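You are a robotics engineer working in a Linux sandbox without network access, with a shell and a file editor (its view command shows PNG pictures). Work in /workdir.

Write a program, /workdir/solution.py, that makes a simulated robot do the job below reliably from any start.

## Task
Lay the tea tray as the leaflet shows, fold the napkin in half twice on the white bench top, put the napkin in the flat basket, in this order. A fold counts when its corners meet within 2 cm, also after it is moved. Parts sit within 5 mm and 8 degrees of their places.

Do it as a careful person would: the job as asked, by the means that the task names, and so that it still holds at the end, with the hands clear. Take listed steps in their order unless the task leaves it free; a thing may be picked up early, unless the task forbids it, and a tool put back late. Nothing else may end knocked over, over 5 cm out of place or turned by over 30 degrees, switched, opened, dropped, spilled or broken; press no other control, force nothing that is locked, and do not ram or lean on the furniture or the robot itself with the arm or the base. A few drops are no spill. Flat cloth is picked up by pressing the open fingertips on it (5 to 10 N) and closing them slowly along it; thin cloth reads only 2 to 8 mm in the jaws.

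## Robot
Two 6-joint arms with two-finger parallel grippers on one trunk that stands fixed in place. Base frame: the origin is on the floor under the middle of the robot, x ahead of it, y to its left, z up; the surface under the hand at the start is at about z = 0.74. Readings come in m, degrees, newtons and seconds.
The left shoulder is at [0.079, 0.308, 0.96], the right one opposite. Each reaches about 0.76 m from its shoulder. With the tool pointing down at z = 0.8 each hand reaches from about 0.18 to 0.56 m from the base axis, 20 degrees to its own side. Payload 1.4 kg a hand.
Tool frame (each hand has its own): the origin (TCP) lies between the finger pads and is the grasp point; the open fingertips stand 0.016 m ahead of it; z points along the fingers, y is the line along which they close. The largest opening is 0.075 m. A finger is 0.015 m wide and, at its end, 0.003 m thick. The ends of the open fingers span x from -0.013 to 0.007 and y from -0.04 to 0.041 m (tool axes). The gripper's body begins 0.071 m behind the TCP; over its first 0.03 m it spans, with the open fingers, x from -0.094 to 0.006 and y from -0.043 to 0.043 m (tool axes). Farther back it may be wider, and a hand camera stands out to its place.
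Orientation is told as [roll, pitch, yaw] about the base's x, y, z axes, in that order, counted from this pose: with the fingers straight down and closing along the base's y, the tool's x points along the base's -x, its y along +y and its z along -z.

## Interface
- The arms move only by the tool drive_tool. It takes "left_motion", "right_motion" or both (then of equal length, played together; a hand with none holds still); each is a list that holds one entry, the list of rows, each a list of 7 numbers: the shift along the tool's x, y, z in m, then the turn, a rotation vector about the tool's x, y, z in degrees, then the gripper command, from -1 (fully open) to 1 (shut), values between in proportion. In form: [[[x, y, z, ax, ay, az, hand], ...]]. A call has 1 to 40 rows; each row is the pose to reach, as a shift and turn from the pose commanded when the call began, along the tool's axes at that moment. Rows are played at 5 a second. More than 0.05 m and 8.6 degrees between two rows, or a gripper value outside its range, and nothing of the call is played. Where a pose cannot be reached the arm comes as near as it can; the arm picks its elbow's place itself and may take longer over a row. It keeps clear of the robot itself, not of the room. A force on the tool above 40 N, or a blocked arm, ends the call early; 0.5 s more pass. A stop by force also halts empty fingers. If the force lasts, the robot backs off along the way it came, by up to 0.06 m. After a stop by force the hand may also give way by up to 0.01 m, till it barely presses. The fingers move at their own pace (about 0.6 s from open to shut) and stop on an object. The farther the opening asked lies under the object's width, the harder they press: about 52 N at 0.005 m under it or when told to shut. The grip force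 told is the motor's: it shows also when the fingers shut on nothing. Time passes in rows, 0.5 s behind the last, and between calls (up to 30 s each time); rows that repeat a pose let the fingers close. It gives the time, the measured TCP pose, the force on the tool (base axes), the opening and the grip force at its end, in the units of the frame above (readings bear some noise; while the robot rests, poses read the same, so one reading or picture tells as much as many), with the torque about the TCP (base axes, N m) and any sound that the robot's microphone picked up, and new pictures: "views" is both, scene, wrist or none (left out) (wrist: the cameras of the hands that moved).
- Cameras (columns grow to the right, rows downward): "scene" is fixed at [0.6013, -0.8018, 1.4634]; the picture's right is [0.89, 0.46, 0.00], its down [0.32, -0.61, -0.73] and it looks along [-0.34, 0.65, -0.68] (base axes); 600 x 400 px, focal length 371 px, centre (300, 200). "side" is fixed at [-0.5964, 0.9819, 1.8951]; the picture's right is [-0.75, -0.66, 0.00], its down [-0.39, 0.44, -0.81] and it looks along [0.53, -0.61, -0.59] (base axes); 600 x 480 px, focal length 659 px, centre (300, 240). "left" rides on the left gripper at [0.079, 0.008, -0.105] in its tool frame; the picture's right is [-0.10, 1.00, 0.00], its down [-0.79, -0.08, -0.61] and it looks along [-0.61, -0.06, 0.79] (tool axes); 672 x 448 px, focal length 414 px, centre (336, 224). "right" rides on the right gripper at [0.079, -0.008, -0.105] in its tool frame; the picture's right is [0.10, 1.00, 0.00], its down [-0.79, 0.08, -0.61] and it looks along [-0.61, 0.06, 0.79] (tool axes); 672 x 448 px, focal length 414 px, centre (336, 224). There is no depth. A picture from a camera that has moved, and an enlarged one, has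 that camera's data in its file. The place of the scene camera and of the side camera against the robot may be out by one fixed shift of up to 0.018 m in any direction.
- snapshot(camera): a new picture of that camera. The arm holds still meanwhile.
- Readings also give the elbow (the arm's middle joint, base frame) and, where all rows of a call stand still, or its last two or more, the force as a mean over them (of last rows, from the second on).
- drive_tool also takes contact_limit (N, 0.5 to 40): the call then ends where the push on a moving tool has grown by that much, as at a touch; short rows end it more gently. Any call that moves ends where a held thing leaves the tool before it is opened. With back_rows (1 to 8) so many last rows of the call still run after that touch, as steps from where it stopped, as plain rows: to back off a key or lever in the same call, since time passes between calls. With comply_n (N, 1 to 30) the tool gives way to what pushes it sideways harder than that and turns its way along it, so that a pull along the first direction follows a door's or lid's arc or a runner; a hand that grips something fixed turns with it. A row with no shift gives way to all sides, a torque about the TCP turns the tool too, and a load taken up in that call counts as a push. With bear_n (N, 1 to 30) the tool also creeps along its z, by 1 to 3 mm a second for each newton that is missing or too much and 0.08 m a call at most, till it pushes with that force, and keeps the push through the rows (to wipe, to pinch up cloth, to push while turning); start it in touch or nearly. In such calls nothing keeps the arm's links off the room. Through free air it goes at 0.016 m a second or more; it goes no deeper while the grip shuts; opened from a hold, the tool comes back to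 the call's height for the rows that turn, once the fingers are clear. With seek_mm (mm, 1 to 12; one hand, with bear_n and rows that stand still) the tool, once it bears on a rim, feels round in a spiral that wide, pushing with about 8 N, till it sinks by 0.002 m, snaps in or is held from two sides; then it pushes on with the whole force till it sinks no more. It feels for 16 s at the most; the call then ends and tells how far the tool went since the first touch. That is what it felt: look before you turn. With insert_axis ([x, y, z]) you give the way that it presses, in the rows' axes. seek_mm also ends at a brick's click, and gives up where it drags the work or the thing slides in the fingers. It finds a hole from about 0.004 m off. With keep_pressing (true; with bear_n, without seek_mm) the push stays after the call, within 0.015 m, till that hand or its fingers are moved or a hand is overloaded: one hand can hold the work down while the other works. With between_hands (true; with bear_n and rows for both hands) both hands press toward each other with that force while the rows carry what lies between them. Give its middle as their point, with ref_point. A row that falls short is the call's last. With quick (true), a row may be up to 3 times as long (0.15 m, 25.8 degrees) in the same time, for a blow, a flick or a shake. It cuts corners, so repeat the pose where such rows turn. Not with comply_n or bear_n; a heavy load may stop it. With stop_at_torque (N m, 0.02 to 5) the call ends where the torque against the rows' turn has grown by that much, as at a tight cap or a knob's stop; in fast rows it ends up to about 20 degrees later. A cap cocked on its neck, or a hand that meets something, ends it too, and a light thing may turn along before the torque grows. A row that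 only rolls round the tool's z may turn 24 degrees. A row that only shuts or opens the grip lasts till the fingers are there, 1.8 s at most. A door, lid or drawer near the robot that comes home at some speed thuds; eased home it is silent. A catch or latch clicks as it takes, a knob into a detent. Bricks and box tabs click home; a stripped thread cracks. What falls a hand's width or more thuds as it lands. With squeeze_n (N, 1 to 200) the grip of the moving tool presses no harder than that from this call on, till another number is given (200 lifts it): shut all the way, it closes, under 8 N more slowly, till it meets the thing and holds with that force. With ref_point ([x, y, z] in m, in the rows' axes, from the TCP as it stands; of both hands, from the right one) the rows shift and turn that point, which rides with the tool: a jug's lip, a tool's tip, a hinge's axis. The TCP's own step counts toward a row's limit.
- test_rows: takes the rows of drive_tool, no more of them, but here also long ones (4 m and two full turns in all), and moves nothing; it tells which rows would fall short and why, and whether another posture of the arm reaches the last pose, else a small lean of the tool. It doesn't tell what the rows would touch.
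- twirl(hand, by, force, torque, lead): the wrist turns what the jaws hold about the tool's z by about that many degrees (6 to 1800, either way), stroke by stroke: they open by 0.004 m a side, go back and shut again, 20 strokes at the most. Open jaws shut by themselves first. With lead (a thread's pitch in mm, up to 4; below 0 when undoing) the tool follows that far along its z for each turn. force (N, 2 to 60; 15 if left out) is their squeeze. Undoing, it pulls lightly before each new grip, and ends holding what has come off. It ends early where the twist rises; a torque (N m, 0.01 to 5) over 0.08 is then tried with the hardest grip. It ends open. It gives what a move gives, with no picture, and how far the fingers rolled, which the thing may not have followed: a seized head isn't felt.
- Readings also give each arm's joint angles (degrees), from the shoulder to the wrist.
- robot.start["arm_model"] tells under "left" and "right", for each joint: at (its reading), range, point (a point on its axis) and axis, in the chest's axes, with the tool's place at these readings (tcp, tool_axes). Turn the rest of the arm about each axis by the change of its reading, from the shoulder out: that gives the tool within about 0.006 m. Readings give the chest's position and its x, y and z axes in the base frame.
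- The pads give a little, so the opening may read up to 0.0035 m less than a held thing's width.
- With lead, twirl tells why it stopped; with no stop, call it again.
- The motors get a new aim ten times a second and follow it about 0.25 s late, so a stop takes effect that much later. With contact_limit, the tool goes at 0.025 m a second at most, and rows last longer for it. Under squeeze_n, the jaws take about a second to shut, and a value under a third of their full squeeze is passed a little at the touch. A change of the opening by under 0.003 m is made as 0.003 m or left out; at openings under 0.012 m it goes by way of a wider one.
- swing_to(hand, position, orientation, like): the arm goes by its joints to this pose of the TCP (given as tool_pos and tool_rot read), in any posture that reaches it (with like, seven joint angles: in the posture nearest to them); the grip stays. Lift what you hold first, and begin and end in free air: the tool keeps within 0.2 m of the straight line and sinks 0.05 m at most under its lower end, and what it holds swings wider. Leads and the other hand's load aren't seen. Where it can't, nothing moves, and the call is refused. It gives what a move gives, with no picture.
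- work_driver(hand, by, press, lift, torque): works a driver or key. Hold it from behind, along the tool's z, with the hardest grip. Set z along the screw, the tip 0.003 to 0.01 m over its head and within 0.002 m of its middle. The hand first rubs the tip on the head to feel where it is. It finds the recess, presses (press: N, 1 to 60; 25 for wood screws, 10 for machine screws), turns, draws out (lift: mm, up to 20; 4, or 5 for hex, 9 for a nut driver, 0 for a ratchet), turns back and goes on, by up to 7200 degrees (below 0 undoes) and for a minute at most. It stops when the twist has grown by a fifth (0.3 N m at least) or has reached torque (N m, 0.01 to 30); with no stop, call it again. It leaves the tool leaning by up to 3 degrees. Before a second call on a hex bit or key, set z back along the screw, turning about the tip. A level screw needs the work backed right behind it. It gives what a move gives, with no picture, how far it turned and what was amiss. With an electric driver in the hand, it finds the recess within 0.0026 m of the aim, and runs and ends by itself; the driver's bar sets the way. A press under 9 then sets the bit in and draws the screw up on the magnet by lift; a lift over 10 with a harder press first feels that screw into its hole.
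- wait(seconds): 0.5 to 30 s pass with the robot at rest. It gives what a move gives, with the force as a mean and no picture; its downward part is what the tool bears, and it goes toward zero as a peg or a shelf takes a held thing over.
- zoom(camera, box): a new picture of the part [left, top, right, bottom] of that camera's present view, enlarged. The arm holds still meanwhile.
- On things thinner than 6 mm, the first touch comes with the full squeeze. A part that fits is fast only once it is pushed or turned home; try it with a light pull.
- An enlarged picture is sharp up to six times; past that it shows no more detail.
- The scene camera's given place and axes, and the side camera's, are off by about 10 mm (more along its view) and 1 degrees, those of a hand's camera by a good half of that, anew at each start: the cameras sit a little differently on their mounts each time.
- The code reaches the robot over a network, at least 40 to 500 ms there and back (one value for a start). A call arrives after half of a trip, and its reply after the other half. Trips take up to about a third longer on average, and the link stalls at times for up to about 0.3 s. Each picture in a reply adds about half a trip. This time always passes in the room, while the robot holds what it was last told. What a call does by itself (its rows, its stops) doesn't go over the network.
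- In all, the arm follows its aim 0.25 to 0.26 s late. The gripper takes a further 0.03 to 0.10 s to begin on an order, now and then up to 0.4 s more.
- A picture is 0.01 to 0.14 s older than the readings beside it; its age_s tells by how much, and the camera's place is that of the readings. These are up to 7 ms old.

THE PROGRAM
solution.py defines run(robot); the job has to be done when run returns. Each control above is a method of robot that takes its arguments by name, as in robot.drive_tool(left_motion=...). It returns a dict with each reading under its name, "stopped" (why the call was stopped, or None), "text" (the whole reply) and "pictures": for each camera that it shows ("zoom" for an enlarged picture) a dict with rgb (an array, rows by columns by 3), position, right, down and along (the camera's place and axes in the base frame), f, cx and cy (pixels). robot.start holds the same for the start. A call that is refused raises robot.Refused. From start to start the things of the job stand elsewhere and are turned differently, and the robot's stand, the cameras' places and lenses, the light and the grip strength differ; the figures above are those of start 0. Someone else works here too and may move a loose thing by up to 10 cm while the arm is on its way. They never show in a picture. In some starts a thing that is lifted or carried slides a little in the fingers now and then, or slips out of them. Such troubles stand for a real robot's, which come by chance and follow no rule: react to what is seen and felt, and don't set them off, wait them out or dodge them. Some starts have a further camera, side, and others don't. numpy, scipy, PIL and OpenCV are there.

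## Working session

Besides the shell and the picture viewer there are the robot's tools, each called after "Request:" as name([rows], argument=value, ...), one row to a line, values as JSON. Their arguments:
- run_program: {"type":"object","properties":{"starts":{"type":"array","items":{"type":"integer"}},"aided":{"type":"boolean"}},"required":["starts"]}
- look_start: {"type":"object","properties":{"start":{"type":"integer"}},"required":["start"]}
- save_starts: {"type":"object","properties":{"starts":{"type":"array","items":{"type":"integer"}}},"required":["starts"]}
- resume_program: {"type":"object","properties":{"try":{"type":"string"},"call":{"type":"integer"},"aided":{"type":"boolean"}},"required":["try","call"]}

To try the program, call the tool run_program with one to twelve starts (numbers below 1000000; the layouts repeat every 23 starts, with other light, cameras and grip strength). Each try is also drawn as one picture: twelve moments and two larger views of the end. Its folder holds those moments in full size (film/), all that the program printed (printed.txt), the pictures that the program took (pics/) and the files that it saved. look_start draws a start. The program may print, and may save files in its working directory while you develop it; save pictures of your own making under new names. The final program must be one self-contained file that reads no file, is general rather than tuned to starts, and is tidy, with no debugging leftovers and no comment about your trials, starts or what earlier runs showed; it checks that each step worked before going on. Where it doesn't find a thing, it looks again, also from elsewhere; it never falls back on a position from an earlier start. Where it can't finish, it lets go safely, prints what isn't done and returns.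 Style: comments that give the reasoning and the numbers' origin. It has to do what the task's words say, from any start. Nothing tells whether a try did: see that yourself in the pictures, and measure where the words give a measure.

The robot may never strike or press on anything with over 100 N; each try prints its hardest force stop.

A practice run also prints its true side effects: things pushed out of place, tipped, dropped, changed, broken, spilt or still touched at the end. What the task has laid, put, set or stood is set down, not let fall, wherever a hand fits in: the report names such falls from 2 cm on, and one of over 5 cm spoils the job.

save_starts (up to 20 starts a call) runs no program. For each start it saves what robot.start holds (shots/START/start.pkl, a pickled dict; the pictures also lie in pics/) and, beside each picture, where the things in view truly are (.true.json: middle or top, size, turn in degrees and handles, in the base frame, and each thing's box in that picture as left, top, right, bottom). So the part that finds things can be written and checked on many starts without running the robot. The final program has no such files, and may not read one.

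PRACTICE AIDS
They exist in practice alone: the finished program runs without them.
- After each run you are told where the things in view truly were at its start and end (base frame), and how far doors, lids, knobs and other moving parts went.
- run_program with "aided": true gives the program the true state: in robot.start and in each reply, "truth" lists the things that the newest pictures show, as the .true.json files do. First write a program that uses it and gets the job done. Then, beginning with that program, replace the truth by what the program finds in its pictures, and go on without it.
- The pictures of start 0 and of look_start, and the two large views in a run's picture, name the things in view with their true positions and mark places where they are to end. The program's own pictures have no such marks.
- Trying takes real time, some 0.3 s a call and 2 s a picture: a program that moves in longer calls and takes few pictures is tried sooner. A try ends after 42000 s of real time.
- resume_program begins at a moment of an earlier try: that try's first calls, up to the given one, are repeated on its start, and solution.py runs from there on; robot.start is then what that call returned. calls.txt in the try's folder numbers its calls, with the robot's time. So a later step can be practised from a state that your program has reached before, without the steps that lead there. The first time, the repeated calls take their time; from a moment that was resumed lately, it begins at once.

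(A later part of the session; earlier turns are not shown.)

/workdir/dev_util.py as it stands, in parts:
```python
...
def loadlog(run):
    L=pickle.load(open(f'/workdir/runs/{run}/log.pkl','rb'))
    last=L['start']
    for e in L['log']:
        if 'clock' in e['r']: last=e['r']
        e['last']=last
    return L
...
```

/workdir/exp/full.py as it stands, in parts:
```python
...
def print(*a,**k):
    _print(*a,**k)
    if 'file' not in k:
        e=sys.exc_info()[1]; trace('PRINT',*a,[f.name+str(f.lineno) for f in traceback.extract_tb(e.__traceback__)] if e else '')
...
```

```bash
cd /workdir; cat src/30_view.py src/40_shapes.py src/45_parts.py
```

```text
# ---------------------------------------------------------------- pictures

class View:
    """A hand camera's picture; its pose follows the arm's calibration."""

    def __init__(self, picture, arm):
        self.rgb = np.asarray(picture['rgb'])[..., :3]
        self.f, self.centre = picture['f'], np.array([picture['cx'], picture['cy']])
        self.size = np.array(self.rgb.shape[1::-1])
        self.place = np.array(picture['position'], float)
        self.axes = squared_up(np.array([picture['right'], picture['down'], picture['along']]).T)
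        self.arm, self.source = arm, self
        tool = self.axes @ turn(MOUNTS[arm.side][1]).T
        self.q, self.gap = arm.joints_read_at(self.place - tool @ MOUNTS[arm.side][0], tool), arm.gap
        self.recalibrate()

    def recalibrate(self):
        place, axes = self.arm.pose(self.q)
        self.place, self.axes = place + axes @ self.arm.mount, axes @ self.arm.mount_axes

    def moved(self, place, axes):
        """The same picture, taken for one from another camera pose."""
        other = copy(self)
        other.place, other.axes = place, axes
        return other

    def without(self, parts, margin=6):
        """The same picture with these parts, and so many pixels round them, counted as hidden."""
        other = self.moved(self.place, self.axes)
        other.clear = self.clear.copy()
        for part in parts:
            other.clear[cv2.dilate(part.mask(self), np.ones((2 * margin + 1,) * 2)) > 0] = 0
        return other

    def changed(self, change):
        return self.moved(self.place + change[:3], turn(change[3:]) @ self.axes)

    def pixels(self, points):
        local = (np.asarray(points) - self.place) @ self.axes
        return self.centre + self.f * local[..., :2] / np.maximum(local[..., 2:], 1e-3)

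    def edge(self, points, ways, outward):
        """Pixels of points on edges that run along `ways`, and the edges' outward normals in the picture."""
        pixels = self.pixels(points)
        normals = unit(self.pixels(points + 1e-4 * ways) - pixels + 1e-12)[:, ::-1] * [1, -1]
        return pixels, normals * np.sign(((self.pixels(points + 1e-4 * outward) - pixels) * normals).sum(axis=1))[:, None]

    def rays(self, pixels):
        local = (np.asarray(pixels, float) - self.centre) / self.f
        return np.concatenate([local, np.ones_like(local[..., :1])], axis=-1) @ self.axes.T

    def on_level(self, pixels, z):
        rays = self.rays(pixels)
        return self.place + rays * (z - self.place[2]) / np.minimum(rays[..., 2:], -1e-3)

    def inside(self, pixels, margin=2):
        return ((pixels > margin) & (pixels < self.size - margin)).all(axis=-1)

    @cached_property
    def clear(self):
        """1 where the picture shows the room, 0 where the camera's own gripper is in the way."""
        mask = np.ones(self.rgb.shape[:2], np.uint8)
        outlines = finger_pixels(self, self.arm.mount, self.arm.mount_axes, FINGER_SHADOW)
        for outline in outlines:
            cv2.fillPoly(mask, [np.round(outline).astype(np.int32)], 0)
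        mask[int(outlines[:, 0, 1].min()) - 45:] = 0
        return cv2.erode(mask, np.ones((5, 5), np.uint8)).astype(np.float32)

    def shows(self, pixels, margin=2):
        return self.inside(pixels, margin) & (sample(self.clear, pixels) > 0.99)

    @cached_property
    def white(self):
        """The colour of the white bench in this picture."""
        pixels = grid_over([2, 2], self.size, 4)
        spots = self.on_level(pixels, BENCH)
        on_bench = (spots[..., 0] > 0.2) & (spots[..., 0] < 0.85) & (abs(spots[..., 1]) < 0.75) & self.shows(pixels)
        some = sample(self.rgb, pixels)[on_bench].astype(np.float32) + 2
        grey = some[(some.min(axis=1) > 0.8 * some.max(axis=1)) & (some[:, 1] > 0.45 * self.arm.white[1])]
        if len(grey) > 500:
            # Where the bench is overexposed it tells nothing of the cast, which then stays as it was.
            bench = grey[grey[:, 1] >= np.percentile(grey[:, 1], 50)]
            unclipped = bench[bench.max(axis=1) < 252]
            cast = np.median(unclipped, axis=0) if len(unclipped) > 200 else self.arm.white
            self.arm.white = cast * np.median(bench[:, 1]) / cast[1]
        return self.arm.white

    @property
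    def colour(self):
        return balanced(self.source)

    def from_above(self, image, grid, z):
        """An image of this view, redrawn on a grid of places (..., 2) at height z; 0 where unseen."""
        pixels = self.pixels(np.concatenate([grid, np.full(grid.shape[:-1] + (1,), z)], axis=-1))
        return sample(image * self.clear, pixels) * self.inside(pixels)


@lru_cache(maxsize=3)
def balanced(view):
    """A picture with its cast and exposure taken out: the white bench is about (1, 1, 1)."""
    return np.minimum((view.rgb.astype(np.float32) + 2) / view.white, 257 / view.white.max())


def grid_over(low, high, step):
    return np.stack(np.meshgrid(np.arange(low[0], high[0], step), np.arange(low[1], high[1], step),
                                indexing='ij'), axis=-1)


def ramp(values, zero, one):
    return np.clip((values - zero) / (one - zero), 0, 1).astype(np.float32)


def sample(image, pixels):
    """Image values at sub-pixel places; the last axis is the colour, if there is one."""
    where = np.asarray(pixels, np.float32).reshape(-1, pixels.shape[-2], 2) - 0.5
    values = cv2.remap(image, where, None, cv2.INTER_LINEAR, borderMode=cv2.BORDER_REPLICATE)
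    return values.reshape(pixels.shape[:-1] + image.shape[2:])


def peak_of(curves):
    """Sub-sample place and height of each row's highest point."""
    rows = np.arange(len(curves))
    best = curves[:, 1:-1].argmax(axis=1) + 1
    a, b, c = curves[rows, best - 1], curves[rows, best], curves[rows, best + 1]
    return best + np.clip(0.5 * (a - c) / np.minimum(a - 2 * b + c, -1e-9), -0.5, 0.5), b


def across(pixels, normals, reach):
    """Half-pixel steps along the normals, and the places that they lead to."""
    steps = np.arange(-reach, reach + 0.25, 0.5)
    return steps, pixels[:, None] + normals[:, None] * steps[:, None]


# ---------------------------------------------------------------- the parts' shapes

class Lathe:
    """A solid of revolution: (radius, height) corners from the bottom up, about an axis in the part's frame."""

    def __init__(self, corners, origin=(0, 0, 0), axis=UP):
        corners = np.array(corners, float)
        self.corners = np.vstack([[0, corners[0, 1]], corners, [0, corners[-1, 1]]])
        self.normals = unit(np.diff(self.corners, axis=0))[:, ::-1] * [1, -1]
        self.origin, axis = np.array(origin, float), unit(np.array(axis, float))
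        sideways = unit(cross(np.array([0.6, 0.8, 0.0]), axis))
        self.axes = np.array([sideways, cross(axis, sideways), axis]).T

    def at(self, radius, height, angles):
        ring = np.stack(np.broadcast_arrays(radius * np.cos(angles), radius * np.sin(angles), height), axis=-1)
        return ring @ self.axes.T

    def contour(self, eye, spacing):
        """Points where the surface turns away from the eye, with the edge's direction and the outward normal."""
        eye = self.axes.T @ (eye - self.origin)
        distance, toward = np.hypot(eye[0], eye[1]) + 1e-9, heading(eye)
        found = []
        for i, (out, up) in enumerate(self.normals):
            (r0, z0), (r1, z1) = self.corners[i:i + 2]
            cosine = (out * r0 - up * (eye[2] - z0)) / (out * distance + 1e-12)
            if abs(cosine) < 1:
                count = max(1, int(round(np.hypot(r1 - r0, z1 - z0) / spacing)))
                t = np.tile((np.arange(count) + 0.5) / count, 2)
                angles = toward + np.repeat([1, -1], count) * np.arccos(cosine)
                found.append((self.at(r0 + t * (r1 - r0), z0 + t * (z1 - z0), angles),
                              self.at(r1 - r0, z1 - z0, angles), self.at(out, up, angles)))
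            if i:
                angles = np.linspace(0, 2 * np.pi, max(8, int(2 * np.pi * r0 / spacing)), endpoint=False)
                pair = self.normals[i - 1:i + 1]
                facing = pair[:, :1] * (distance * np.cos(angles - toward) - r0) + pair[:, 1:] * (eye[2] - z0)
                angles = angles[facing[0] * facing[1] < 0]
                found.append((self.at(r0, z0, angles), self.at(1, 0, angles + np.pi / 2),
                              self.at(*pair.sum(axis=0), angles)))
        points, ways, normals = map(np.vstack, zip(*found))
        return points + self.origin, unit(ways), normals

    def skin(self, spacing=0.005):
        """Points spread evenly over the surface."""
        along = np.r_[0, np.cumsum(np.linalg.norm(np.diff(self.corners, axis=0), axis=1))]
        marks = np.union1d(np.arange(0, along[-1], spacing), along)
        return self.origin + np.vstack([
            self.at(radius, height, np.linspace(0, 2 * np.pi, int(2 * np.pi * radius / spacing) + 1, endpoint=False))
            for radius, height in zip(*(np.interp(marks, along, column) for column in self.corners.T))])

    def hoops(self, count=40):
        angles = np.linspace(0, 2 * np.pi, count, endpoint=False)
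        return self.origin + self.at(self.corners[1:-1, :1], self.corners[1:-1, 1:], angles)


class Shape:
    """A part: its solids, and circles that show as edges inside its outline (radius, height, near half only)."""

    def __init__(self, solids, circles=()):
        self.solids, self.circles = solids, circles
        self.radius, self.height = solids[0].corners.max(axis=0)
        self.skin = np.vstack([solid.skin() for solid in solids])

    def paint(self, mask, pixels_of, value=1):
        for solid in self.solids:
            hoops = np.round(16 * (pixels_of(solid.hoops()) - 0.5)).clip(-1e6, 1e6).astype(np.int32)
            for lower, upper in zip(hoops, hoops[1:]):
                cv2.fillConvexPoly(mask, cv2.convexHull(np.vstack([lower, upper])), value, shift=4)

    def edges(self, view, place, axes, spacing=0.003):
        """Visible edge points in the part's frame, their pixels, outward picture normals, and which are outline."""
        def pixels_of(points):
            return view.pixels(place + points @ axes.T)
        eye = axes.T @ (view.place - place)
        found = [solid.contour(eye, spacing) for solid in self.solids]
        outer = sum(len(points) for points, _, _ in found)
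        for radius, height, near_half in self.circles:
            angles = np.linspace(-1, 1, int(2 * np.pi * radius / spacing), endpoint=False) * np.pi
            angles = heading(eye) + (angles[abs(angles) < 1.15] if near_half else angles)
            out = np.c_[np.cos(angles), np.sin(angles), 0 * angles]
            found.append((out * radius + height * UP, cross(UP, out), out))
        points, ways, outward = map(np.vstack, zip(*found))
        pixels, normals = view.edge(place + points @ axes.T, ways @ axes.T, outward @ axes.T)
        # An outline point counts only where no other bit of the part covers it.
        low = pixels.min(axis=0) - 4
        zoom = 300 / (pixels.max(axis=0) + 4 - low).max()
        mask = np.zeros((300, 300), np.uint8)
        self.paint(mask, lambda p: (pixels_of(p) - low) * zoom)
        beyond = ((pixels - low) * zoom + 2.5 * normals).astype(int).clip(0, 299)
        outline = np.arange(len(points)) < outer
        keep = ~outline | (mask[beyond[:, 1], beyond[:, 0]] == 0)
        return points[keep], pixels[keep], normals[keep], outline[keep]


def rod(start, end, start_radius, end_radius):
    way = np.subtract(end, start)
    return Lathe([(start_radius, 0), (end_radius, np.linalg.norm(way))], start, way)


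def millimetres(values):
    return np.array(values, float) / 1000


# How a part is held: the height on its axis that comes between the pads, how far ahead
# of the TCP that lies, the part's width there, and the squeeze in newtons.
Grip = namedtuple('Grip', 'height ahead width squeeze')
# Tint: the windows of red over green and of green over blue, as shares of the brightest
# channel, in which the part's colours lie once the bench is made white.
Kind = namedtuple('Kind', 'name shape tints grip')
CLAY = [((0.26, 0.75), (0.04, 0.19))]

# Profiles (radius, height) in mm, measured on the parts' outlines in enlarged pictures.
TEAPOT = Kind('teapot', Shape(
    [Lathe(millimetres([(30.8, 0), (32.9, 6.5), (42.6, 19), (44.8, 25.2), (44.3, 42.6), (39, 50.7), (28.9, 59.3),
                        (29.3, 66)])),
     rod((0.041, 0, 0.0366), (0.085, 0, 0.053), 0.0065, 0.0113),       # handle
     rod((0, 0.042, 0.0276), (0, 0.059, 0.040), 0.0088, 0.0067),       # spout
     rod((0, 0.059, 0.040), (0, 0.0706, 0.0622), 0.0067, 0.0048)],
    [(0.0265, 0.0657, False)]), CLAY, Grip(0.063, 0.0125, 0.058, 35))
STRAINER = Kind('strainer', Shape(
    [Lathe(millimetres([(21, 1.5), (23.2, 4), (23.2, 35), (29, 35), (29, 37)]))], [(0.0203, 0.0367, False)]),
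    [((-0.09, 0.012), (-0.15, -0.024))], Grip(0.036, 0.008, 0.058, 15))
# All that shows of the strainer once it hangs in the teapot.
FLANGE = STRAINER._replace(shape=Shape([Lathe(millimetres([(29, 35), (29, 37)]))], STRAINER.shape.circles))
LID = Kind('lid', Shape(
    [Lathe(millimetres([(19.5, 0), (19.5, 5.3), (28.7, 5.5), (29, 8.7), (18, 12.3), (5.7, 14.6), (7.8, 24), (6, 26.4)]))]),
    CLAY, Grip(0.024, 0.009, 0.015, 20))
TIN = Kind('tin', Shape(
    [Lathe(millimetres([(21.8, 0), (21.8, 53), (22.5, 53), (22.5, 67.2), (20.7, 69)]))], [(0.0226, 0.0532, True)]),
    [((0.28, 0.6), (0.16, 0.32)), ((-0.35, -0.05), (-0.6, -0.16))], Grip(0.056, 0.004, 0.045, 15))
LABEL_HEADING, LABEL_HALF = rad(-90), rad(53)  # on the tin's wall, from 18 to 41 mm up
CUP = Kind('cup', Shape(
    [Lathe(millimetres([(19.5, 0), (21.5, 7.9), (26.6, 18.6), (28.4, 54.5), (26.5, 56.5)]))], [(0.026, 0.0563, False)]),
    [((-0.3, -0.055), (0.02, 0.22))], Grip(0.047, 0.0, 0.055, 15))


def tint_of(view, kind):
    """Per pixel, 1 for this kind of part's colour and 0 for any other."""
    return within_tints(view.source, *kind.tints)


@lru_cache(maxsize=4)
def within_tints(view, *tints):
    colour = cv2.GaussianBlur(view.colour, (0, 0), 0.8)
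    shares = -np.diff(colour, axis=2) / colour.max(axis=2, keepdims=True)
    return np.max([np.prod([ramp(np.minimum(shares[..., i] - low, high - shares[..., i]), -0.012, 0.012)
                            for i, (low, high) in enumerate(windows)], axis=0) for windows in tints], axis=0)


class Part:
    """A part at a pose: `place` is the middle of its foot."""

    def __init__(self, kind, place, axes=np.eye(3)):
        self.kind, self.place, self.axes = kind, np.array(place, float), axes
        self.score = 0.0

    @property
    def yaw(self):
        return heading(self.axes[:, 0])

    @property
    def middle(self):
        return self.at(self.kind.shape.height / 2 * UP)

    def at(self, points):
        return self.place + points @ self.axes.T

    def become(self, other):
        self.place, self.axes, self.score = other.place, other.axes, other.score

    def overlaps(self, other):
        return apart(self.middle, other.middle) < 0.85 * (self.kind.shape.radius + other.kind.shape.radius)

    def changed(self, change, frame):
        """The part shifted along the axes of `frame`, and turned about them round its middle."""
        axes = turn(frame @ change[3:]) @ self.axes
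        return Part(self.kind, self.middle + frame @ change[:3] - axes[:, 2] * self.kind.shape.height / 2, axes)

    def mask(self, view):
        mask = np.zeros(view.rgb.shape[:2], np.uint8)
        if (self.middle - view.place) @ view.axes[:, 2] > 0.04:
            self.kind.shape.paint(mask, lambda points: view.pixels(self.at(points)))
        return mask

    def trace(self, view, reach, free):
        """Seek the part's edges within `reach` metres of where they should be, wherever `free` is 1."""
        points, pixels, normals, outline = self.kind.shape.edges(view, self.place, self.axes)
        scale = view.f / np.linalg.norm(self.middle - view.place)
        steps, places = across(pixels, normals, max(reach * scale, 1.5) + 1.5)
        sideways = normals[:, None, ::-1] * [1, -1]
        colour = sum(sample(view.colour, places + k * sideways) for k in (-1, 0, 1)) / 3
        contrast = (np.linalg.norm(colour[:, 3:] - colour[:, :-3], axis=2)
                    / (0.3 + (colour[:, 3:] + colour[:, :-3]).mean(axis=2)))
        if self.kind.name == 'strainer':
            # Its steel is as bright as the bench, and dotted with holes below the flange, but a little bluer.
            blue = cv2.GaussianBlur(colour @ np.float32([-0.5, -0.5, 1]), (9, 1), 1.5)
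            contrast = (0.1 * np.log1p(np.maximum(blue[:, :-3] - blue[:, 3:], 0) / 0.01)
                        + 0.5 * contrast * (points[:, 2:] > 0.0345))
        # A shadow's edge is as sharp as the part's, but the part's colour does not end there.
        inner, outer = (sample(tint_of(view, self.kind), places + k * normals[:, None])[:, 2:-1] for k in (-3, 2.5))
        weight = np.where(outline[:, None], 0.15 + np.clip(inner - outer, 0, 1), 0.6)
        offsets = steps[:-3] + 0.75
        at, strength = peak_of(contrast * weight * np.exp(-0.5 * (offsets / offsets[-1]) ** 2))
        seen = (view.inside(places) & (sample(free, places) > 0.99)).all(axis=1)
        return points, pixels + normals * (offsets[0] + 0.5 * at)[:, None], normals, seen, strength > 0.025, scale

    def unhidden(self, view, others):
        """1 where the picture may show this part: not behind another, nor beside one of the same colour."""
        free = view.clear.copy()
        for other in others:
            nearer = np.linalg.norm(other.middle - view.place) < np.linalg.norm(self.middle - view.place)
            if nearer or self.kind is LID and other.kind is TEAPOT and apart(self.place, other.place) > 0.01:
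                free[cv2.dilate(other.mask(view), np.ones((3, 3))) > 0] = 0
        return free

    def fitted(self, view, leeway, others=(), reach=0.010, frame=np.eye(3)):
        """The pose near this one that fits the picture best; its score (0 to 1) tells how well.

        `leeway` gives how far off its three shifts and three turns in `frame` may be; `others` may hide it.
        """
        free = self.unhidden(view, others)
        change, part = np.zeros(6), self
        for share in (1, 0.6, 0.35, 0.2, 0.15):
            points, found, normals, seen, sharp, scale = part.trace(view, share * reach, free)
            if (seen & sharp).sum() < 15:
                return Part(self.kind, self.place, self.axes)
            blur = 0.5 + 0.2 * share * reach * scale

            def misses(x):
                return ((view.pixels(self.changed(x, frame).at(points)) - found) * normals).sum(axis=1)[seen & sharp]
            change = least_squares(lambda x: np.r_[misses(x) / blur, 1.5 * x / leeway], change, x_scale=leeway,
                                   loss=partial(lenient, count=(seen & sharp).sum()), ftol=1e-3).x
            part = self.changed(change, frame)
        inside = (part.mask(view) > 0) & (free > 0)
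        fill = tint_of(view, self.kind)[inside].mean() if inside.any() else 0.0
        near = 0.7 + (0.001 if self.kind.name == 'strainer' else 0.0005) * scale
        hits = (abs(misses(change)) < near).sum() / max(seen.sum(), 0.5 * len(seen))
        part.score = float(hits * min(1.0, fill / 0.55))
        return part


def lenient(squares, count):
    """Cauchy's loss for the first `count` misfits, so that stray edges do not count; plain squares for the rest."""
    edge = np.arange(len(squares)) < count
    slope = np.where(edge, 1 / (1 + squares), 1.0)
    return np.array([np.where(edge, np.log1p(squares), squares), slope, -(edge * slope) ** 2])


def standing(kind, shift=0.01, height=0.002):
    """The leeway of an upright part on a known level."""
    return np.array([shift, shift, height, 1e-3, 1e-3, 0.2 if kind is TEAPOT else 1e-3])


def handle_heading(view, place):
    """The teapot's yaw at which its handle and spout cover the most clay colour."""
    tint, body = tint_of(view, TEAPOT), np.zeros(view.rgb.shape[:2], np.uint8)
    Shape(TEAPOT.shape.solids[:1]).paint(body, lambda points: view.pixels(place + points))
    worth = (tint - 0.4) * view.clear * (cv2.dilate(body, np.ones((5, 5))) == 0)
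    return max(rad(np.arange(0, 360, 8)), key=lambda yaw: worth[Part(TEAPOT, place, about_z(yaw)).mask(view) > 0].sum())


def read_label(tin, view, others, guess):
    """Turn the tin about its axis to where an edge of its label is seen, and give True.

    With no edge in view it gives False, and if it may `guess`, turns the tin to suit what it does see.
    """
    angles = rad(np.arange(360))
    outward = np.c_[np.cos(angles), np.sin(angles), 0 * angles]
    heights = millimetres([10, 12, 14, 21, 24, 27, 30, 33, 36, 38, 45, 47, 49])
    pixels = view.pixels(tin.at(0.0218 * outward[:, None] + heights[:, None] * UP))
    seen = (view.inside(pixels) & (sample(tin.unhidden(view, others), pixels) > 0.99)).all(axis=1)
    seen &= outward @ tin.axes.T @ unit((view.place - tin.middle) * [1, 1, 0]) > 0.45
    # The paint mirrors the room, so paper is told by having more red than the paint above and below it.
    red = sample(view.colour[..., 0], pixels) + 0.03
    paint = (np.median(red[:, :3], axis=1) + np.median(red[:, -3:], axis=1)) / 2
    paper = ramp(np.percentile(red[:, 3:-3], 70, axis=1) / paint, 1.25, 1.5)
    label = abs(wrapped(angles - LABEL_HEADING - angles[:, None])) < LABEL_HALF
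    misfit = abs(label - paper)[:, seen].sum(axis=1)
    fitting = angles[misfit < misfit.min() + 2]
    exact = len(fitting) < 9 and misfit.min() < 8 and min(paper[seen].sum(), (1 - paper[seen]).sum()) > 12
    if exact or guess and misfit[0] > misfit.min() + 15:
        tin.axes = tin.axes @ about_z(np.angle(np.exp(1j * fitting).sum()))
    return exact


def search_parts(kind, view, low, high, level=BENCH, others=()):
    """Upright parts of a kind that stand on a level between two corners, best first.

    A part stands where its colour is seen through every one of its cross-sections.
    """
    grid, profile = grid_over(low, high, SEARCH_STEP), kind.shape.solids[0].corners[1:-1]
    heights = kind.shape.height * np.array([0.28, 0.33] if kind is LID else [0.2, 0.55, 0.95])
    cover = 0
    for height in heights:
        radius = np.interp(height, profile[:, 1], profile[:, 0])
        disc = np.linalg.norm(grid_over([-0.048] * 2, [0.049] * 2, SEARCH_STEP), axis=-1) < radius
        cover = cover + cv2.filter2D(view.from_above(tint_of(view, kind), grid, level + height), -1,
                                     (disc / disc.sum() / len(heights)).astype(np.float32), borderType=0)
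    found = []
    for _ in range(5):
        at = np.unravel_index(cover.argmax(), cover.shape)
        if cover[at] < 0.3:
            break
        cover[np.linalg.norm(grid - grid[at], axis=-1) < 1.5 * kind.shape.radius] = 0
        part = Part(kind, at_height(grid[at], level))
        if not any(part.overlaps(other) for other in others):
            part.axes = about_z(handle_heading(view, part.place) if kind is TEAPOT else 0)
            found.append(part.fitted(view, standing(kind), others))
    return sorted(found, key=lambda part: -part.score)


def agreed_parts(kind, views, low, high, level, others):
    """Parts of a kind that several views show at one place, best first; the score is the mean of the best two."""
    seen = [part for view in views for part in search_parts(kind, view, low, high, level, others) if part.score > 0.3]
    found = []
    while seen:
        groups = [sorted((other for other in seen if apart(other.place, part.place) < 0.012),
                         key=lambda other: -other.score) for part in seen]
        group = max(groups, key=lambda group: sum(part.score for part in group[:2]))
        best = Part(kind, at_height(np.median([part.place for part in group[:3]], axis=0), level), group[0].axes)
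        best.score = sum(part.score for part in group[:2]) / 2
        found.append(best)
        seen = [part for part in seen if not part.overlaps(best)]
    return found
```

```bash
cd /workdir; cat dev_util.py exp/devlog.py rp.py vw.py exp/nap.py
```

```text
import pickle, json, numpy as np, cv2
from PIL import Image
def load(s): return pickle.load(open(f'/workdir/shots/{s}/start.pkl','rb'))
def truth(s):
    import glob
    out=[]
    for f in glob.glob(f'/workdir/shots/{s}/pics/*.true.json'):
        for t in json.load(open(f))['things']:
            key=(t['name'],tuple(t.get('centre',t.get('top'))))
            if key not in [k for k,_ in out]: out.append((key,t))
    return [t for _,t in out]
def sheet(ims,cols,path,labels=None):
    h=max(i.shape[0] for i in ims); w=max(i.shape[1] for i in ims)
    rows=(len(ims)+cols-1)//cols
    S=np.zeros((rows*h,cols*w,3),np.uint8)
    for k,i in enumerate(ims):
        i=np.ascontiguousarray(i).copy()
        if i.ndim==2: i=np.dstack([i]*3)
        if labels: cv2.putText(i,str(labels[k]),(4,16),0,0.55,(255,255,0),2)
        S[k//cols*h:k//cols*h+i.shape[0],k%cols*w:k%cols*w+i.shape[1]]=i
    Image.fromarray(S).save(path)
def loadlog(run):
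    L=pickle.load(open(f'/workdir/runs/{run}/log.pkl','rb'))
    last=L['start']
    for e in L['log']:
        if 'clock' in e['r']: last=e['r']
        e['last']=last
    return L
def pic(e):
    c,p=next(iter(e['r']['pictures'].items()))
    return dict(p,rgb=cv2.imdecode(p['png'],1))
import pickle, time
class Logged:
    """dev only: records every call"""
    def __init__(s,robot):
        s.__dict__.update(r=robot,start=robot.start,Refused=robot.Refused,log=[],tag='',last=robot.start,truth={})
    def __getattr__(s,n):
        f=getattr(s.r,n)
        def call(**k):
            r=f(**k)
            if 'clock' in r: s.last=r
            rec={a:b for a,b in r.items() if a!='pictures'}
            rec['pictures']={c:dict({a:b for a,b in p.items() if a!='rgb'},png=cv2.imencode('.png',np.asarray(p['rgb']))[1]) for c,p in r.get('pictures',{}).items()}
            s.log.append(dict(n=len(s.log)+1,call=n,args=k,tag=s.tag,r=rec))
            room=globals().get('ROOM',[None])[0]
            if room and n=='snapshot': s.log[-1]['state']=dict(parts=[(p.kind.name,p.place,p.axes) for p in room.parts],shift=[a.shift for a in room.body.arms],white=[a.white for a in room.body.arms],marks=[t and (*t.place[:2],t.yaw) for t in (room.tray,room.basket)])
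            return r
        return call
    def extra(s): return [l for l in s.last['text'].split('\n') if not l.startswith(('left_','right_','chest','clock','left joints','right joints'))]
    def save(s,**k): pickle.dump(dict(start=s.start,log=s.log,**k),open('log.pkl','wb'))
LOG=[None]
def trace(*a):
    r=LOG[0]; print(len(r.log) if r else '',*[np.array2string(x,precision=3,suppress_small=True,separator=',').replace(' ','') if isinstance(x,np.ndarray) else x for x in a],file=TRACE)
    if r and a[0] in('HOP',): r.tag=a[1]
import sys,io
TRACE=open('trace.txt','w',buffering=1)

def save_room(robot,room):
    robot.save(cal={a.side:(a.offset,a.shift,a.mount,a.mount_axes) for a in room.body.arms},marks=[t and (*t.place[:2],t.yaw) for t in (room.tray,room.basket)])
# rebuild a situation from a log
from dev_util import *
import lib; from lib import *
from sv import trueparts
lib.trace=lambda *a: None
KINDS={k.name:k for k in(TEAPOT,TIN,CUP,LID,STRAINER)}
def situation(L,n):
    e=[e for e in L['log'] if e['r'].get('pictures') and e['n']<=n][-1]
    B=Body(type('R',(),{'start':L['start']})); room=Room(B); room.unknown=0
    for a in B.arms:
        a.offset,a.shift,a.mount,a.mount_axes=L['cal'][a.side]; a.read(e['last']); a.goal=a.q
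    room.tray,room.basket=Tray(*L['marks'][0]),Basket(*L['marks'][1]); arm=getattr(B,e['args']['camera'])
    if 'state' in e:
        room.parts=[Part(KINDS[k],p,r) for k,p,r in e['state']['parts']]
        for a,s,w in zip(B.arms,e['state']['shift'],e['state']['white']): a.shift,a.white=s,w
        return room,View(pic(e),arm),e
    early=[x for x in L['log'] if x['r'].get('pictures') and x['args']['camera']==arm.side and x['n']<e['n']]
    for x in early[:2]+early[-3:]: View(pic(x),arm).colour
    view=View(pic(e),arm)
    for p in trueparts(e['r'].get('truth') or e['last'].get('truth',[])): room.parts.append(p)
    return room,view,e
import sys
from dev_util import *
# vw.py cols scale RUN/start/n,n,n ...
cols=int(sys.argv[1]); sc=float(sys.argv[2]); ims=[];lab=[]
for spec in sys.argv[3:]:
    run,s,ns=spec.split('/'); L=loadlog(f'{run}_start{s}')
    for n in map(int,ns.split(',')):
        e=[e for e in L['log'] if e['r'].get('pictures') and e['n']<=n][-1]; im=pic(e)['rgb']
        if e['args'].get('camera') in('left','right'): im=im[::-1,::-1]
        ims.append(cv2.resize(im,(int(672*sc),int(448*sc)),interpolation=cv2.INTER_AREA)); lab.append(f"{s} {e['n']} {e['args'].get('camera','')[:1]}")
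sheet(ims,cols,'v/a.png',lab)
import os,re
def setup(robot):
    n=re.search(r'start(\d+)',os.getcwd()).group(1)
    if 'arm_model' not in robot.start or 'scene' not in robot.start.get('pictures',{}):
        first=pickle.load(open(f'/workdir/runs/{FIRST_RUN}_start{n}/log.pkl','rb'))['start']
        now={**first,**robot.start,'pictures':first['pictures']}; robot=LOG[0]=Logged(robot); robot.start=robot.last=now; things=first['truth']
        B=Body(type('R',(),{'start':first})); B.robot=robot
        for a in B.arms: a.read(now); a.jaws=a.gap
    else:
        robot=LOG[0]=Logged(robot); B=Body(robot); things=robot.start['truth']
    room=Room(B); c=CALS[n]
    for a in B.arms:
        o,sh,m,r=map(np.array,c[a.side]); a.offset,a.shift,a.mount,a.mount_axes=o,sh,m,turn(r); B.renew_aim(a)
    room.tray,room.basket=Tray(*c['marks'][0]),Basket(*c['marks'][1]); room.unknown=0; room.leaflet=Leaflet([.69,0,BENCH],0.,1.)
    K={'small cup':CUP,'tea tin':TIN,'tea strainer':STRAINER,'teapot lid':LID,'clay teapot':TEAPOT}
    for t in things:
        if t['name'] in K:
            p=at_height(t['centre'],BENCH); R=about_z(rad(t['yaw']))
            room.parts.append(Part(K[t['name']],p-R@[.022,.0145,0]*(t['name']=='clay teapot'),R))
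    return robot,room,n
FIRST_RUN='031'
def nap(robot,label=''):
    for t in robot.last.get('truth',[]):
        if t['name']=='napkin':
            C=np.array(t['own_corners']); d=lambda i,j:((C[i]-C[j])*1e3@about_z(getattr(nap,'ang',0.))).round().astype(int)[:2].tolist()
            if label: trace('NAP',label,'top %d'%((t['top_z']-BENCH)*1e3),'open',t['lies_open'],'x',d(3,0),d(2,1),'y',d(0,1),d(3,2),'max %d'%(cdist(C,C).max()*1e3),'z',((C[:,2]-BENCH)*1e3).round().astype(int))
            return C
def shot(robot,at,half=55):
    p=robot.start['pictures']['scene']; l=np.array([p['right'],p['down'],p['along']])@(at-p['position']); u=np.array([p['cx'],p['cy']])+p['f']*l[:2]/l[2]
    robot.zoom(camera='scene',box=[int(u[0]-1.5*half),int(u[1]-half),int(u[0]+1.5*half),int(u[1]+half)])
```

View /workdir/runs/044_start245/film.png

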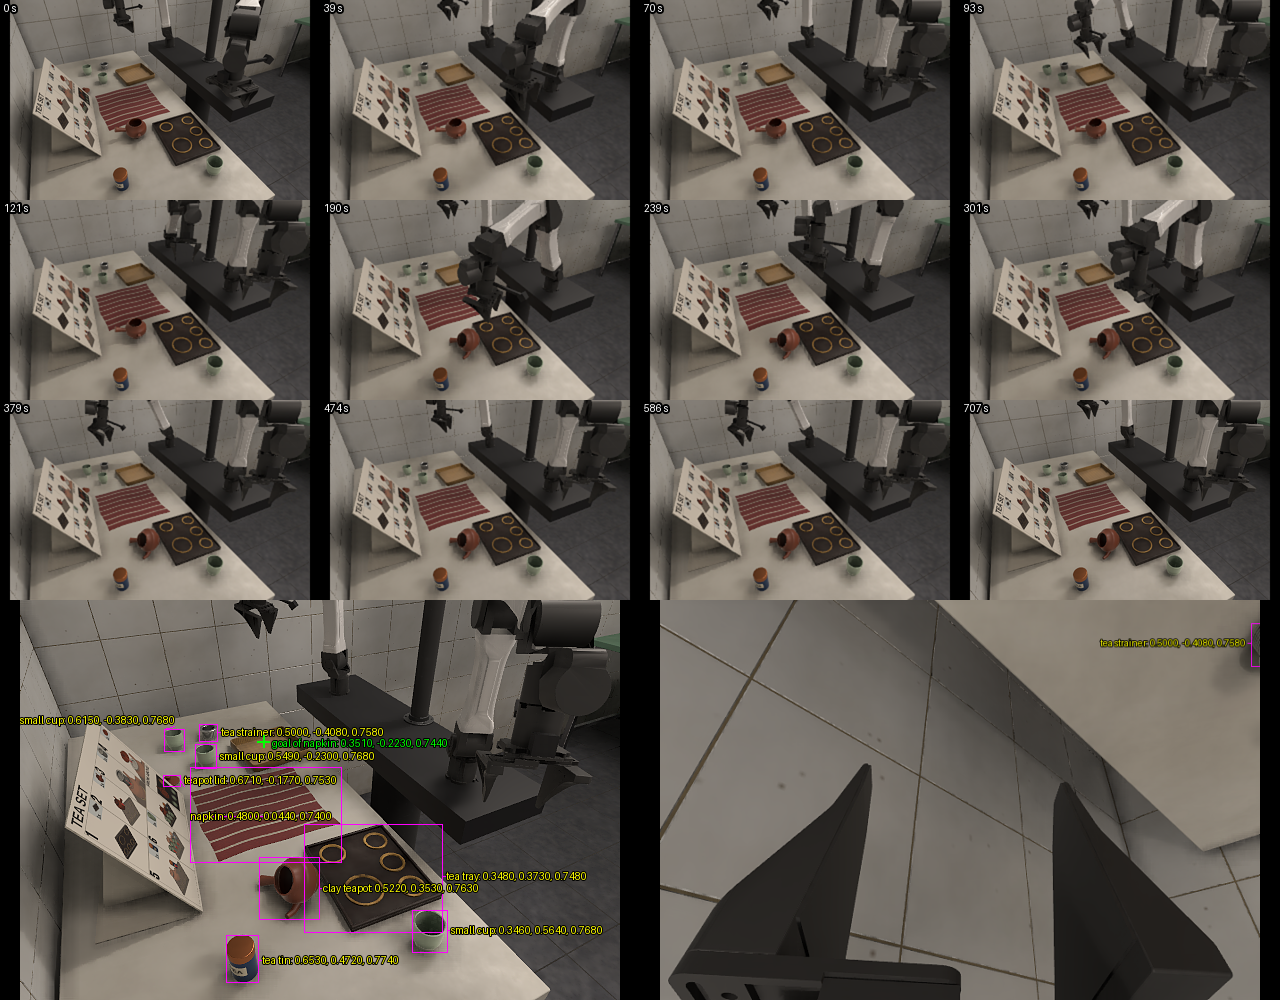

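```bash
cd /workdir; cat > t101.py <<'E'
import sys
from dev_util import *
run,name,a,b=sys.argv[1],sys.argv[2],int(sys.argv[3]),int(sys.argv[4])
L=loadlog(run)
for e in L['log']:
    if a<=e['n']<=b:
        r=e['r']; T=[t for t in r.get('truth',[]) if name in t['name']]
        side='left' if 'left_motion' in e['args'] or e['args'].get('camera')=='left' or e['args'].get('hand')=='left' else 'right'
        rows=len(e['args'].get(side+'_motion',[[]])[0])
        print(e['n'],e['call'],side,rows,r.get('clock'),r.get(side+'_tool_pos'),r.get(side+'_finger_gap'),r.get(side+'_gripper_force'),[(t['centre'],t['yaw'],{k:v for k,v in t.items() if k not in('name','centre','yaw','box','size','handles','box_px','top_z')}) for t in T][:3], r.get('stopped') and r['stopped'][:60], [l for l in r.get('text','').split('\n') if 'sound' in l or 'thud' in l])
E
python3 t101.py 044_start245 clay 64 80 | cut -c1-420; python3 t101.py 044_start236 clay 64 80 | cut -c1-420
```

```text
64 drive_tool left 1 176.0 [0.5241, 0.2643, 0.8121] 0.0751 0.1 [([0.548, 0.276, 0.773], -7.0, {'tilt': 0, 'foot_top_z': [0.74, 0.806]})] None []
65 drive_tool left 1 176.9 [0.5244, 0.2635, 0.816] 0.0751 0.1 [([0.548, 0.276, 0.773], -7.0, {'tilt': 0, 'foot_top_z': [0.74, 0.806]})] None []
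66 drive_tool left 2 178.5 [0.5242, 0.2637, 0.8165] 0.058 32.7 [([0.548, 0.276, 0.773], -7.0, {'tilt': 0, 'foot_top_z': [0.74, 0.806]})] None []
67 drive_tool left 4 180.1 [0.5204, 0.2639, 0.8354] 0.058 33.2 [([0.542, 0.276, 0.79], -7.0, {'tilt': 2, 'foot_top_z': [0.755, 0.825]})] None []
68 snapshot left 0 None None None None [([0.542, 0.276, 0.79], -7.0, {'tilt': 2, 'foot_top_z': [0.755, 0.825]})] None []
69 drive_tool left 15 184.6 [0.4332, 0.3901, 0.8521] 0.0009 0.0 [([0.522, 0.353, 0.763], -59.0, {'tilt': 58, 'foot_top_z': [0.671, 0.855]})] stopped in row 11 (left hand): the held thing left the tool; []
70 swing_to left 0 185.5 [0.4333, 0.3897, 0.8523] 0.0 8.3 [([0.522, 0.353, 0.763], -59.0, {'tilt': 58, 'foot_top_z': [0.671, 0.855]})] None []
71 swing_to left 0 186.3 [0.4333, 0.3897, 0.8523] 0.0 8.5 [([0.522, 0.353, 0.763], -59.0, {'tilt': 58, 'foot_top_z': [0.671, 0.855]})] None []
72 drive_tool left 2 187.8 [0.4333, 0.3897, 0.8523] 0.0684 0.0 [([0.522, 0.353, 0.763], -59.0, {'tilt': 58, 'foot_top_z': [0.671, 0.855]})] None []
73 drive_tool left 6 189.7 [0.4262, 0.3954, 0.9154] 0.0684 0.1 [([0.522, 0.353, 0.763], -59.0, {'tilt': 58, 'foot_top_z': [0.671, 0.855]})] None []
74 drive_tool left 1 190.6 [0.4263, 0.3955, 0.9158] 0.0684 0.1 [([0.522, 0.353, 0.763], -59.0, {'tilt': 58, 'foot_top_z': [0.671, 0.855]})] None []
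75 swing_to right 0 191.4 [0.2186, -0.5793, 1.0306] 0.0751 0.0 [([0.522, 0.353, 0.763], -59.0, {'tilt': 58, 'foot_top_z': [0.671, 0.855]})] None []
76 drive_tool right 1 192.2 [0.2186, -0.5793, 1.0306] 0.0751 0.1 [([0.522, 0.353, 0.763], -59.0, {'tilt': 58, 'foot_top_z': [0.671, 0.855]})] None []
77 drive_tool left 12 195.4 [0.2665, 0.3442, 0.971] 0.0751 0.2 [([0.522, 0.353, 0.763], -59.0, {'tilt': 58, 'foot_top_z': [0.671, 0.855]})] None []
78 snapshot left 0 None None None None [([0.522, 0.353, 0.763], -59.0, {'tilt': 58, 'foot_top_z': [0.671, 0.855]})] None []
79 drive_tool left 4 198.1 [0.3623, 0.3658, 0.9393] 0.0751 0.0 [([0.522, 0.353, 0.763], -59.0, {'tilt': 58, 'foot_top_z': [0.671, 0.855]})] None []
80 snapshot left 0 None None None None [([0.522, 0.353, 0.763], -59.0, {'tilt': 58, 'foot_top_z': [0.671, 0.855]})] None []
64 drive_tool left 1 182.6 [0.5191, 0.4091, 0.8139] 0.0749 0.1 [([0.544, 0.408, 0.773], -46.0, {'tilt': 0, 'foot_top_z': [0.74, 0.806]})] None []
65 drive_tool left 1 183.5 [0.5209, 0.41, 0.8155] 0.0749 0.0 [([0.544, 0.408, 0.773], -46.0, {'tilt': 0, 'foot_top_z': [0.74, 0.806]})] None []
66 drive_tool left 2 185.7 [0.5206, 0.4093, 0.8164] 0.0583 30.0 [([0.545, 0.408, 0.773], -46.0, {'tilt': 0, 'foot_top_z': [0.74, 0.807]})] None []
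67 drive_tool left 4 187.2 [0.5165, 0.4075, 0.8326] 0.0583 30.2 [([0.539, 0.406, 0.788], -46.0, {'tilt': 1, 'foot_top_z': [0.752, 0.823]})] None []
68 snapshot left 0 None None None None [([0.539, 0.406, 0.788], -46.0, {'tilt': 1, 'foot_top_z': [0.752, 0.823]})] None []
69 drive_tool left 22 193.3 [0.3045, 0.4157, 0.8419] 0.0176 0.1 [([0.316, 0.434, 0.786], 55.0, {'tilt': 0, 'foot_top_z': [0.753, 0.819]})] stopped in row 20 (left hand): the held thing left the tool; []
70 swing_to left 0 194.2 [0.3047, 0.4157, 0.8419] 0.0 18.5 [([0.316, 0.434, 0.786], 55.0, {'tilt': 0, 'foot_top_z': [0.753, 0.819]})] None []
71 swing_to left 0 195.1 [0.3047, 0.4157, 0.8419] 0.0 18.5 [([0.316, 0.434, 0.786], 55.0, {'tilt': 0, 'foot_top_z': [0.753, 0.819]})] None []
72 drive_tool left 2 196.7 [0.3046, 0.416, 0.8419] 0.0684 0.1 [([0.316, 0.434, 0.786], 55.0, {'tilt': 0, 'foot_top_z': [0.753, 0.819]})] None []
73 drive_tool left 6 198.6 [0.3042, 0.4157, 0.9053] 0.0684 0.0 [([0.316, 0.434, 0.786], 55.0, {'tilt': 0, 'foot_top_z': [0.753, 0.819]})] None []
74 drive_tool left 1 199.5 [0.3044, 0.4157, 0.9053] 0.0684 0.1 [([0.316, 0.434, 0.786], 55.0, {'tilt': 0, 'foot_top_z': [0.753, 0.819]})] None []
75 swing_to right 0 200.4 [0.2273, -0.5494, 1.0219] 0.0749 0.1 [([0.316, 0.434, 0.786], 55.0, {'tilt': 0, 'foot_top_z': [0.753, 0.819]})] None []
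76 drive_tool right 1 201.3 [0.2273, -0.5494, 1.0219] 0.0749 0.0 [([0.316, 0.434, 0.786], 55.0, {'tilt': 0, 'foot_top_z': [0.753, 0.819]})] None []
77 drive_tool left 4 202.8 [0.247, 0.4167, 0.9665] 0.0749 0.1 [([0.316, 0.434, 0.786], 55.0, {'tilt': 0, 'foot_top_z': [0.753, 0.819]})] None []
78 snapshot left 0 None None None None [([0.316, 0.434, 0.786], 55.0, {'tilt': 0, 'foot_top_z': [0.753, 0.819]})] None []
79 drive_tool left 3 205.5 [0.2409, 0.3797, 0.9359] 0.0749 0.1 [([0.316, 0.434, 0.786], 55.0, {'tilt': 0, 'foot_top_z': [0.753, 0.819]})] None []
80 snapshot left 0 None None None None [([0.316, 0.434, 0.786], 55.0, {'tilt': 0, 'foot_top_z': [0.753, 0.819]})] None []
```

```bash
cd /workdir; for s in 230 232 235 236 239 250; do echo "== $s"; grep -E " (down|low|packet|gripped|entry|in|basket|slow|PRINT|CLOTH|unmoved) " runs/044_start$s/trace.txt | awk -v a=$(grep "===== fold" runs/044_start$s/trace.txt | cut -d' ' -f1) '$1>a+55' | cut -c1-150; done
```

```text
== 230
365 slow 2.1
374 down [-7,2,-15] [4,-6,-14] [-5,-2,21] [8,6,9] at [6,152,16] MAX 36 2.0 1.0 
377 low [-8,5,-11] [2,-5,-10] [-4,-4,17] [10,5,4] at [3,146,12] MAX 29 2.0 20.3 
383 CLOTH [0.16,0.155] [0.421,-0.084,0.74] 31 1.0
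385 packet [-5,5,-1] [4,-7,1] [-11,-5,-1] [12,7,1] at [27,147,2] MAX 25 75.0 75.0 143
387 unmoved 345 0.01 [-6.,3.,0.] 0.0041
397 slow 2.0
398 gripped [-6,4,0] [3,-6,1] [-11,-4,0] [14,6,0] at [24,148,1] MAX 26 75.0 1.8 
400 entry [11,3,-1] [-8,-2,0] [-7,12,0] [4,-13,0] at [151,207,2] MAX 28 75.0 1.7 
402 in [10,9,0] [-9,-1,1] [-8,11,1] [7,-18,0] at [73,43,6] MAX 32 75.0 1.7 
406 CLOTH [0.156,0.168] [0.274,-0.456,0.74] -15 1.0
406 PRINT All done. 
411 basket [10,8,0] [-10,-1,1] [-8,11,1] [8,-17,0] at [74,44,6] MAX 31 75.0 75.0 
== 232
496 slow 2.3
505 down [-4,0,-13] [-3,-11,-12] [2,14,10] [4,-4,15] at [25,152,14] MAX 33 2.0 1.7 
508 low [-4,3,-8] [-2,-8,-7] [2,12,5] [4,-7,11] at [23,145,9] MAX 23 2.0 19.8 
516 CLOTH [0.168,0.148] [0.427,-0.005,0.74] 24 1.0
518 packet [-4,-1,-1] [-3,-12,0] [3,14,-1] [4,-1,1] at [21,157,2] MAX 26 74.6 74.9 150
520 unmoved 479 0.002 [0.,0.,0.] 0.0021
531 slow 1.7
532 gripped [-5,0,-1] [-6,-12,0] [4,15,-1] [7,-2,1] at [22,154,2] MAX 28 74.6 1.7 
534 entry [-3,7,-1] [-15,5,0] [13,1,-1] [4,-13,1] at [141,227,2] MAX 28 74.6 1.7 
536 in [0,8,-1] [-10,8,0] [10,2,-1] [1,-18,1] at [78,53,6] MAX 28 74.6 1.7 
542 CLOTH [0.159,0.159] [0.348,-0.273,0.74] -15 1.0
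542 PRINT All done. 
547 basket [-1,7,-1] [-11,9,0] [10,2,-1] [2,-18,1] at [79,54,6] MAX 29 74.6 74.9 
== 235
523 slow 2.2
532 down [7,3,-14] [-3,4,-13] [-4,2,13] [0,-9,14] at [12,138,15] MAX 30 2.2 1.9 
535 low [8,4,-10] [-2,4,-9] [-5,1,10] [-1,-9,10] at [13,133,11] MAX 25 2.2 20.0 
543 CLOTH [0.156,0.159] [0.388,-0.07,0.74] 29 1.0
545 packet [10,2,-1] [0,1,-1] [-11,2,-1] [1,-5,2] at [6,154,2] MAX 21 74.7 74.7 149
547 unmoved 403 0.008 [-1.,-1.,0.] 0.0044
556 slow 0.0
557 PRINT Trying again: the right hand has not got hold of the napkin. ['work_napkin2682', 'stow2661', 'take_crease2321', 'check_cloth2231']
567 CLOTH [0.157,0.163] [0.388,-0.069,0.74] 27 1.0
569 packet [9,2,-1] [0,1,-1] [-11,2,-1] [2,-5,2] at [8,153,2] MAX 20 74.7 74.7 151
571 unmoved 475 0.004 [1.,-2.,0.] 0.0027
582 slow 0.7
583 gripped [10,1,-1] [0,1,-1] [-11,3,-1] [1,-5,2] at [6,158,2] MAX 20 74.7 0.7 
585 entry [7,-7,-1] [1,1,-1] [-4,10,-1] [-3,-4,2] at [0,388,2] MAX 20 74.7 0.7 
587 in [7,-7,-1] [1,1,-1] [-4,10,-1] [-3,-4,2] at [0,388,2] MAX 20 74.7 0.7 
593 CLOTH [0.161,0.157] [0.385,-0.06,0.74] 25 1.0
595 packet [9,2,-1] [0,1,-1] [-11,2,-1] [2,-5,2] at [6,154,2] MAX 20 74.7 74.7 151
597 unmoved 389 0.006 [3.,0.,0.] 0.0038
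606 slow 0.0
607 PRINT Trying again: the right hand has not got hold of the napkin. ['work_napkin2682', 'stow2661', 'take_crease2321', 'check_cloth2231']
617 CLOTH [0.157,0.161] [0.385,-0.056,0.74] 21 1.0
619 packet [9,2,-1] [0,2,-1] [-11,2,-1] [2,-5,2] at [8,153,2] MAX 19 74.7 74.4 151
621 unmoved 380 0.006 [-1.,-4.,0.] 0.0033
630 slow 0.0
631 PRINT Trying again: the right hand has not got hold of the napkin. ['work_napkin2682', 'stow2661', 'take_crease2321', 'check_cloth2231']
641 CLOTH [0.157,0.158] [0.384,-0.049,0.74] 17 1.0
641 PRINT Giving up: four attempts did not do it. ['run2711', 'g2819', 'put_napkin_away2702', 'work_napkin2691']
641 PRINT Not done: putting the napkin in the basket. 
646 basket [6,-8,-1] [1,1,-1] [-3,11,-1] [-4,-4,2] at [8,396,2] MAX 21 74.7 74.7 
== 236
510 slow 2.2
519 down [2,-3,-14] [-5,-2,-12] [-1,9,12] [4,-5,14] at [1,142,15] MAX 28 2.2 1.8 
522 low [4,0,-10] [-3,1,-7] [-3,6,7] [2,-8,10] at [-2,137,11] MAX 20 2.2 19.8 
530 CLOTH [0.156,0.157] [0.433,0.057,0.74] 32 1.0
532 packet [6,-2,-1] [-3,-2,-1] [-6,7,0] [4,-3,1] at [7,154,2] MAX 15 74.9 74.9 148
534 unmoved 441 0.003 [0.,-2.,0.] 0.0024
544 slow 0.0
545 PRINT Trying again: the right hand has not got hold of the napkin. ['work_napkin2682', 'stow2661', 'take_crease2321', 'check_cloth2231']
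555 CLOTH [0.155,0.161] [0.433,0.057,0.74] 30 1.0
557 packet [6,-2,-1] [-3,-2,-1] [-7,6,0] [3,-3,1] at [9,152,2] MAX 15 74.9 74.5 151
559 unmoved 395 0.004 [2.,-5.,0.] 0.0021
570 slow 0.0
571 PRINT Trying again: the right hand has not got hold of the napkin. ['work_napkin2682', 'stow2661', 'take_crease2321', 'check_cloth2231']
581 CLOTH [0.158,0.163] [0.433,0.063,0.74] 27 1.0
583 packet [5,-2,-1] [-3,-1,-1] [-6,7,0] [4,-3,1] at [11,153,2] MAX 14 74.9 74.9 152
585 unmoved 434 0.003 [0.,-2.,0.] 0.0018
596 slow 0.0
597 PRINT Trying again: the right hand has not got hold of the napkin. ['work_napkin2682', 'stow2661', 'take_crease2321', 'check_cloth2231']
607 CLOTH [0.158,0.162] [0.432,0.069,0.74] 24 1.0
609 packet [6,-2,-1] [-3,-2,-1] [-7,6,0] [4,-2,1] at [11,152,2] MAX 15 74.9 74.9 151
611 unmoved 430 0.002 [0.,-3.,0.] 0.0016
619 slow 0.0
620 PRINT Trying again: the right hand has not got hold of the napkin. ['work_napkin2682', 'stow2661', 'take_crease2321', 'check_cloth2231']
630 CLOTH [0.157,0.16] [0.431,0.071,0.74] 22 1.0
630 PRINT Giving up: four attempts did not do it. ['run2711', 'g2819', 'put_napkin_away2702', 'work_napkin2691']
630 PRINT Not done: putting the napkin in the basket. 
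635 basket [1,-6,-1] [-3,2,-1] [2,9,0] [0,-5,1] at [38,379,2] MAX 14 74.9 74.5 
== 239
380 slow 2.2
389 down [-9,-4,-10] [-10,-5,-9] [5,7,5] [14,1,14] at [-19,147,11] MAX 33 2.0 1.3 
392 low [-6,-3,-6] [-7,-3,-5] [2,7,2] [11,0,9] at [-26,139,7] MAX 22 2.0 20.2 
398 CLOTH [0.166,0.151] [0.419,-0.111,0.74] 23 0.99
400 packet [-4,-3,-2] [-5,-4,-1] [3,8,-2] [6,-1,4] at [19,160,3] MAX 14 75.0 74.8 150
402 unmoved 496 0.003 [2.,-3.,0.] 0.0014
408 slow 2.2
409 gripped [-4,0,-1] [-5,-1,-1] [-2,6,-1] [11,-6,2] at [10,154,2] MAX 18 75.0 2.0 
411 entry [-1,4,-1] [-2,5,-1] [6,4,-1] [-3,-14,2] at [145,235,2] MAX 19 75.0 1.8 
413 in [2,6,-1] [2,7,-1] [1,7,0] [-4,-21,2] at [70,78,6] MAX 28 75.0 1.8 
417 CLOTH [0.168,0.158] [0.308,-0.43,0.74] -2 1.0
417 PRINT All done. 
422 basket [2,6,-1] [1,7,-1] [2,7,0] [-4,-21,2] at [73,78,6] MAX 28 75.0 74.8 
== 250
365 slow 2.2
374 down [1,-3,-13] [-4,-2,-11] [0,8,11] [3,-4,14] at [9,157,14] MAX 27 2.0 1.9 
377 low [0,-3,-10] [-5,-1,-8] [1,8,7] [4,-4,10] at [7,153,11] MAX 20 2.0 20.1 
383 CLOTH [0.16,0.155] [0.412,-0.141,0.74] 15 1.0
385 packet [3,-5,-2] [-2,-3,-1] [-4,8,1] [3,0,2] at [11,159,3] MAX 14 75.0 74.9 148
387 unmoved 503 0.003 [-1.,-1.,0.] 0.0017
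398 slow 1.8
399 gripped [0,-4,-2] [-5,-5,-1] [-7,9,1] [12,0,1] at [-1,152,3] MAX 21 75.0 1.7 
401 entry [-5,3,-1] [-5,9,-1] [7,10,1] [2,-21,1] at [157,234,2] MAX 31 75.0 1.7 
403 in [-3,6,-1] [-3,12,-1] [4,14,0] [2,-31,1] at [84,74,6] MAX 45 75.0 1.7 
407 CLOTH [0.175,0.157] [0.328,-0.443,0.74] -1 1.0
407 PRINT All done. 
412 basket [-4,5,-1] [-4,11,-1] [4,14,0] [4,-30,1] at [85,75,6] MAX 44 75.0 75.0 
```

```bash
cd /workdir; python3 vw.py 3 0.75 044/250/383,387,407 044/239/398,402,417 044/236/530,534,555
```

```text
(no output)
```

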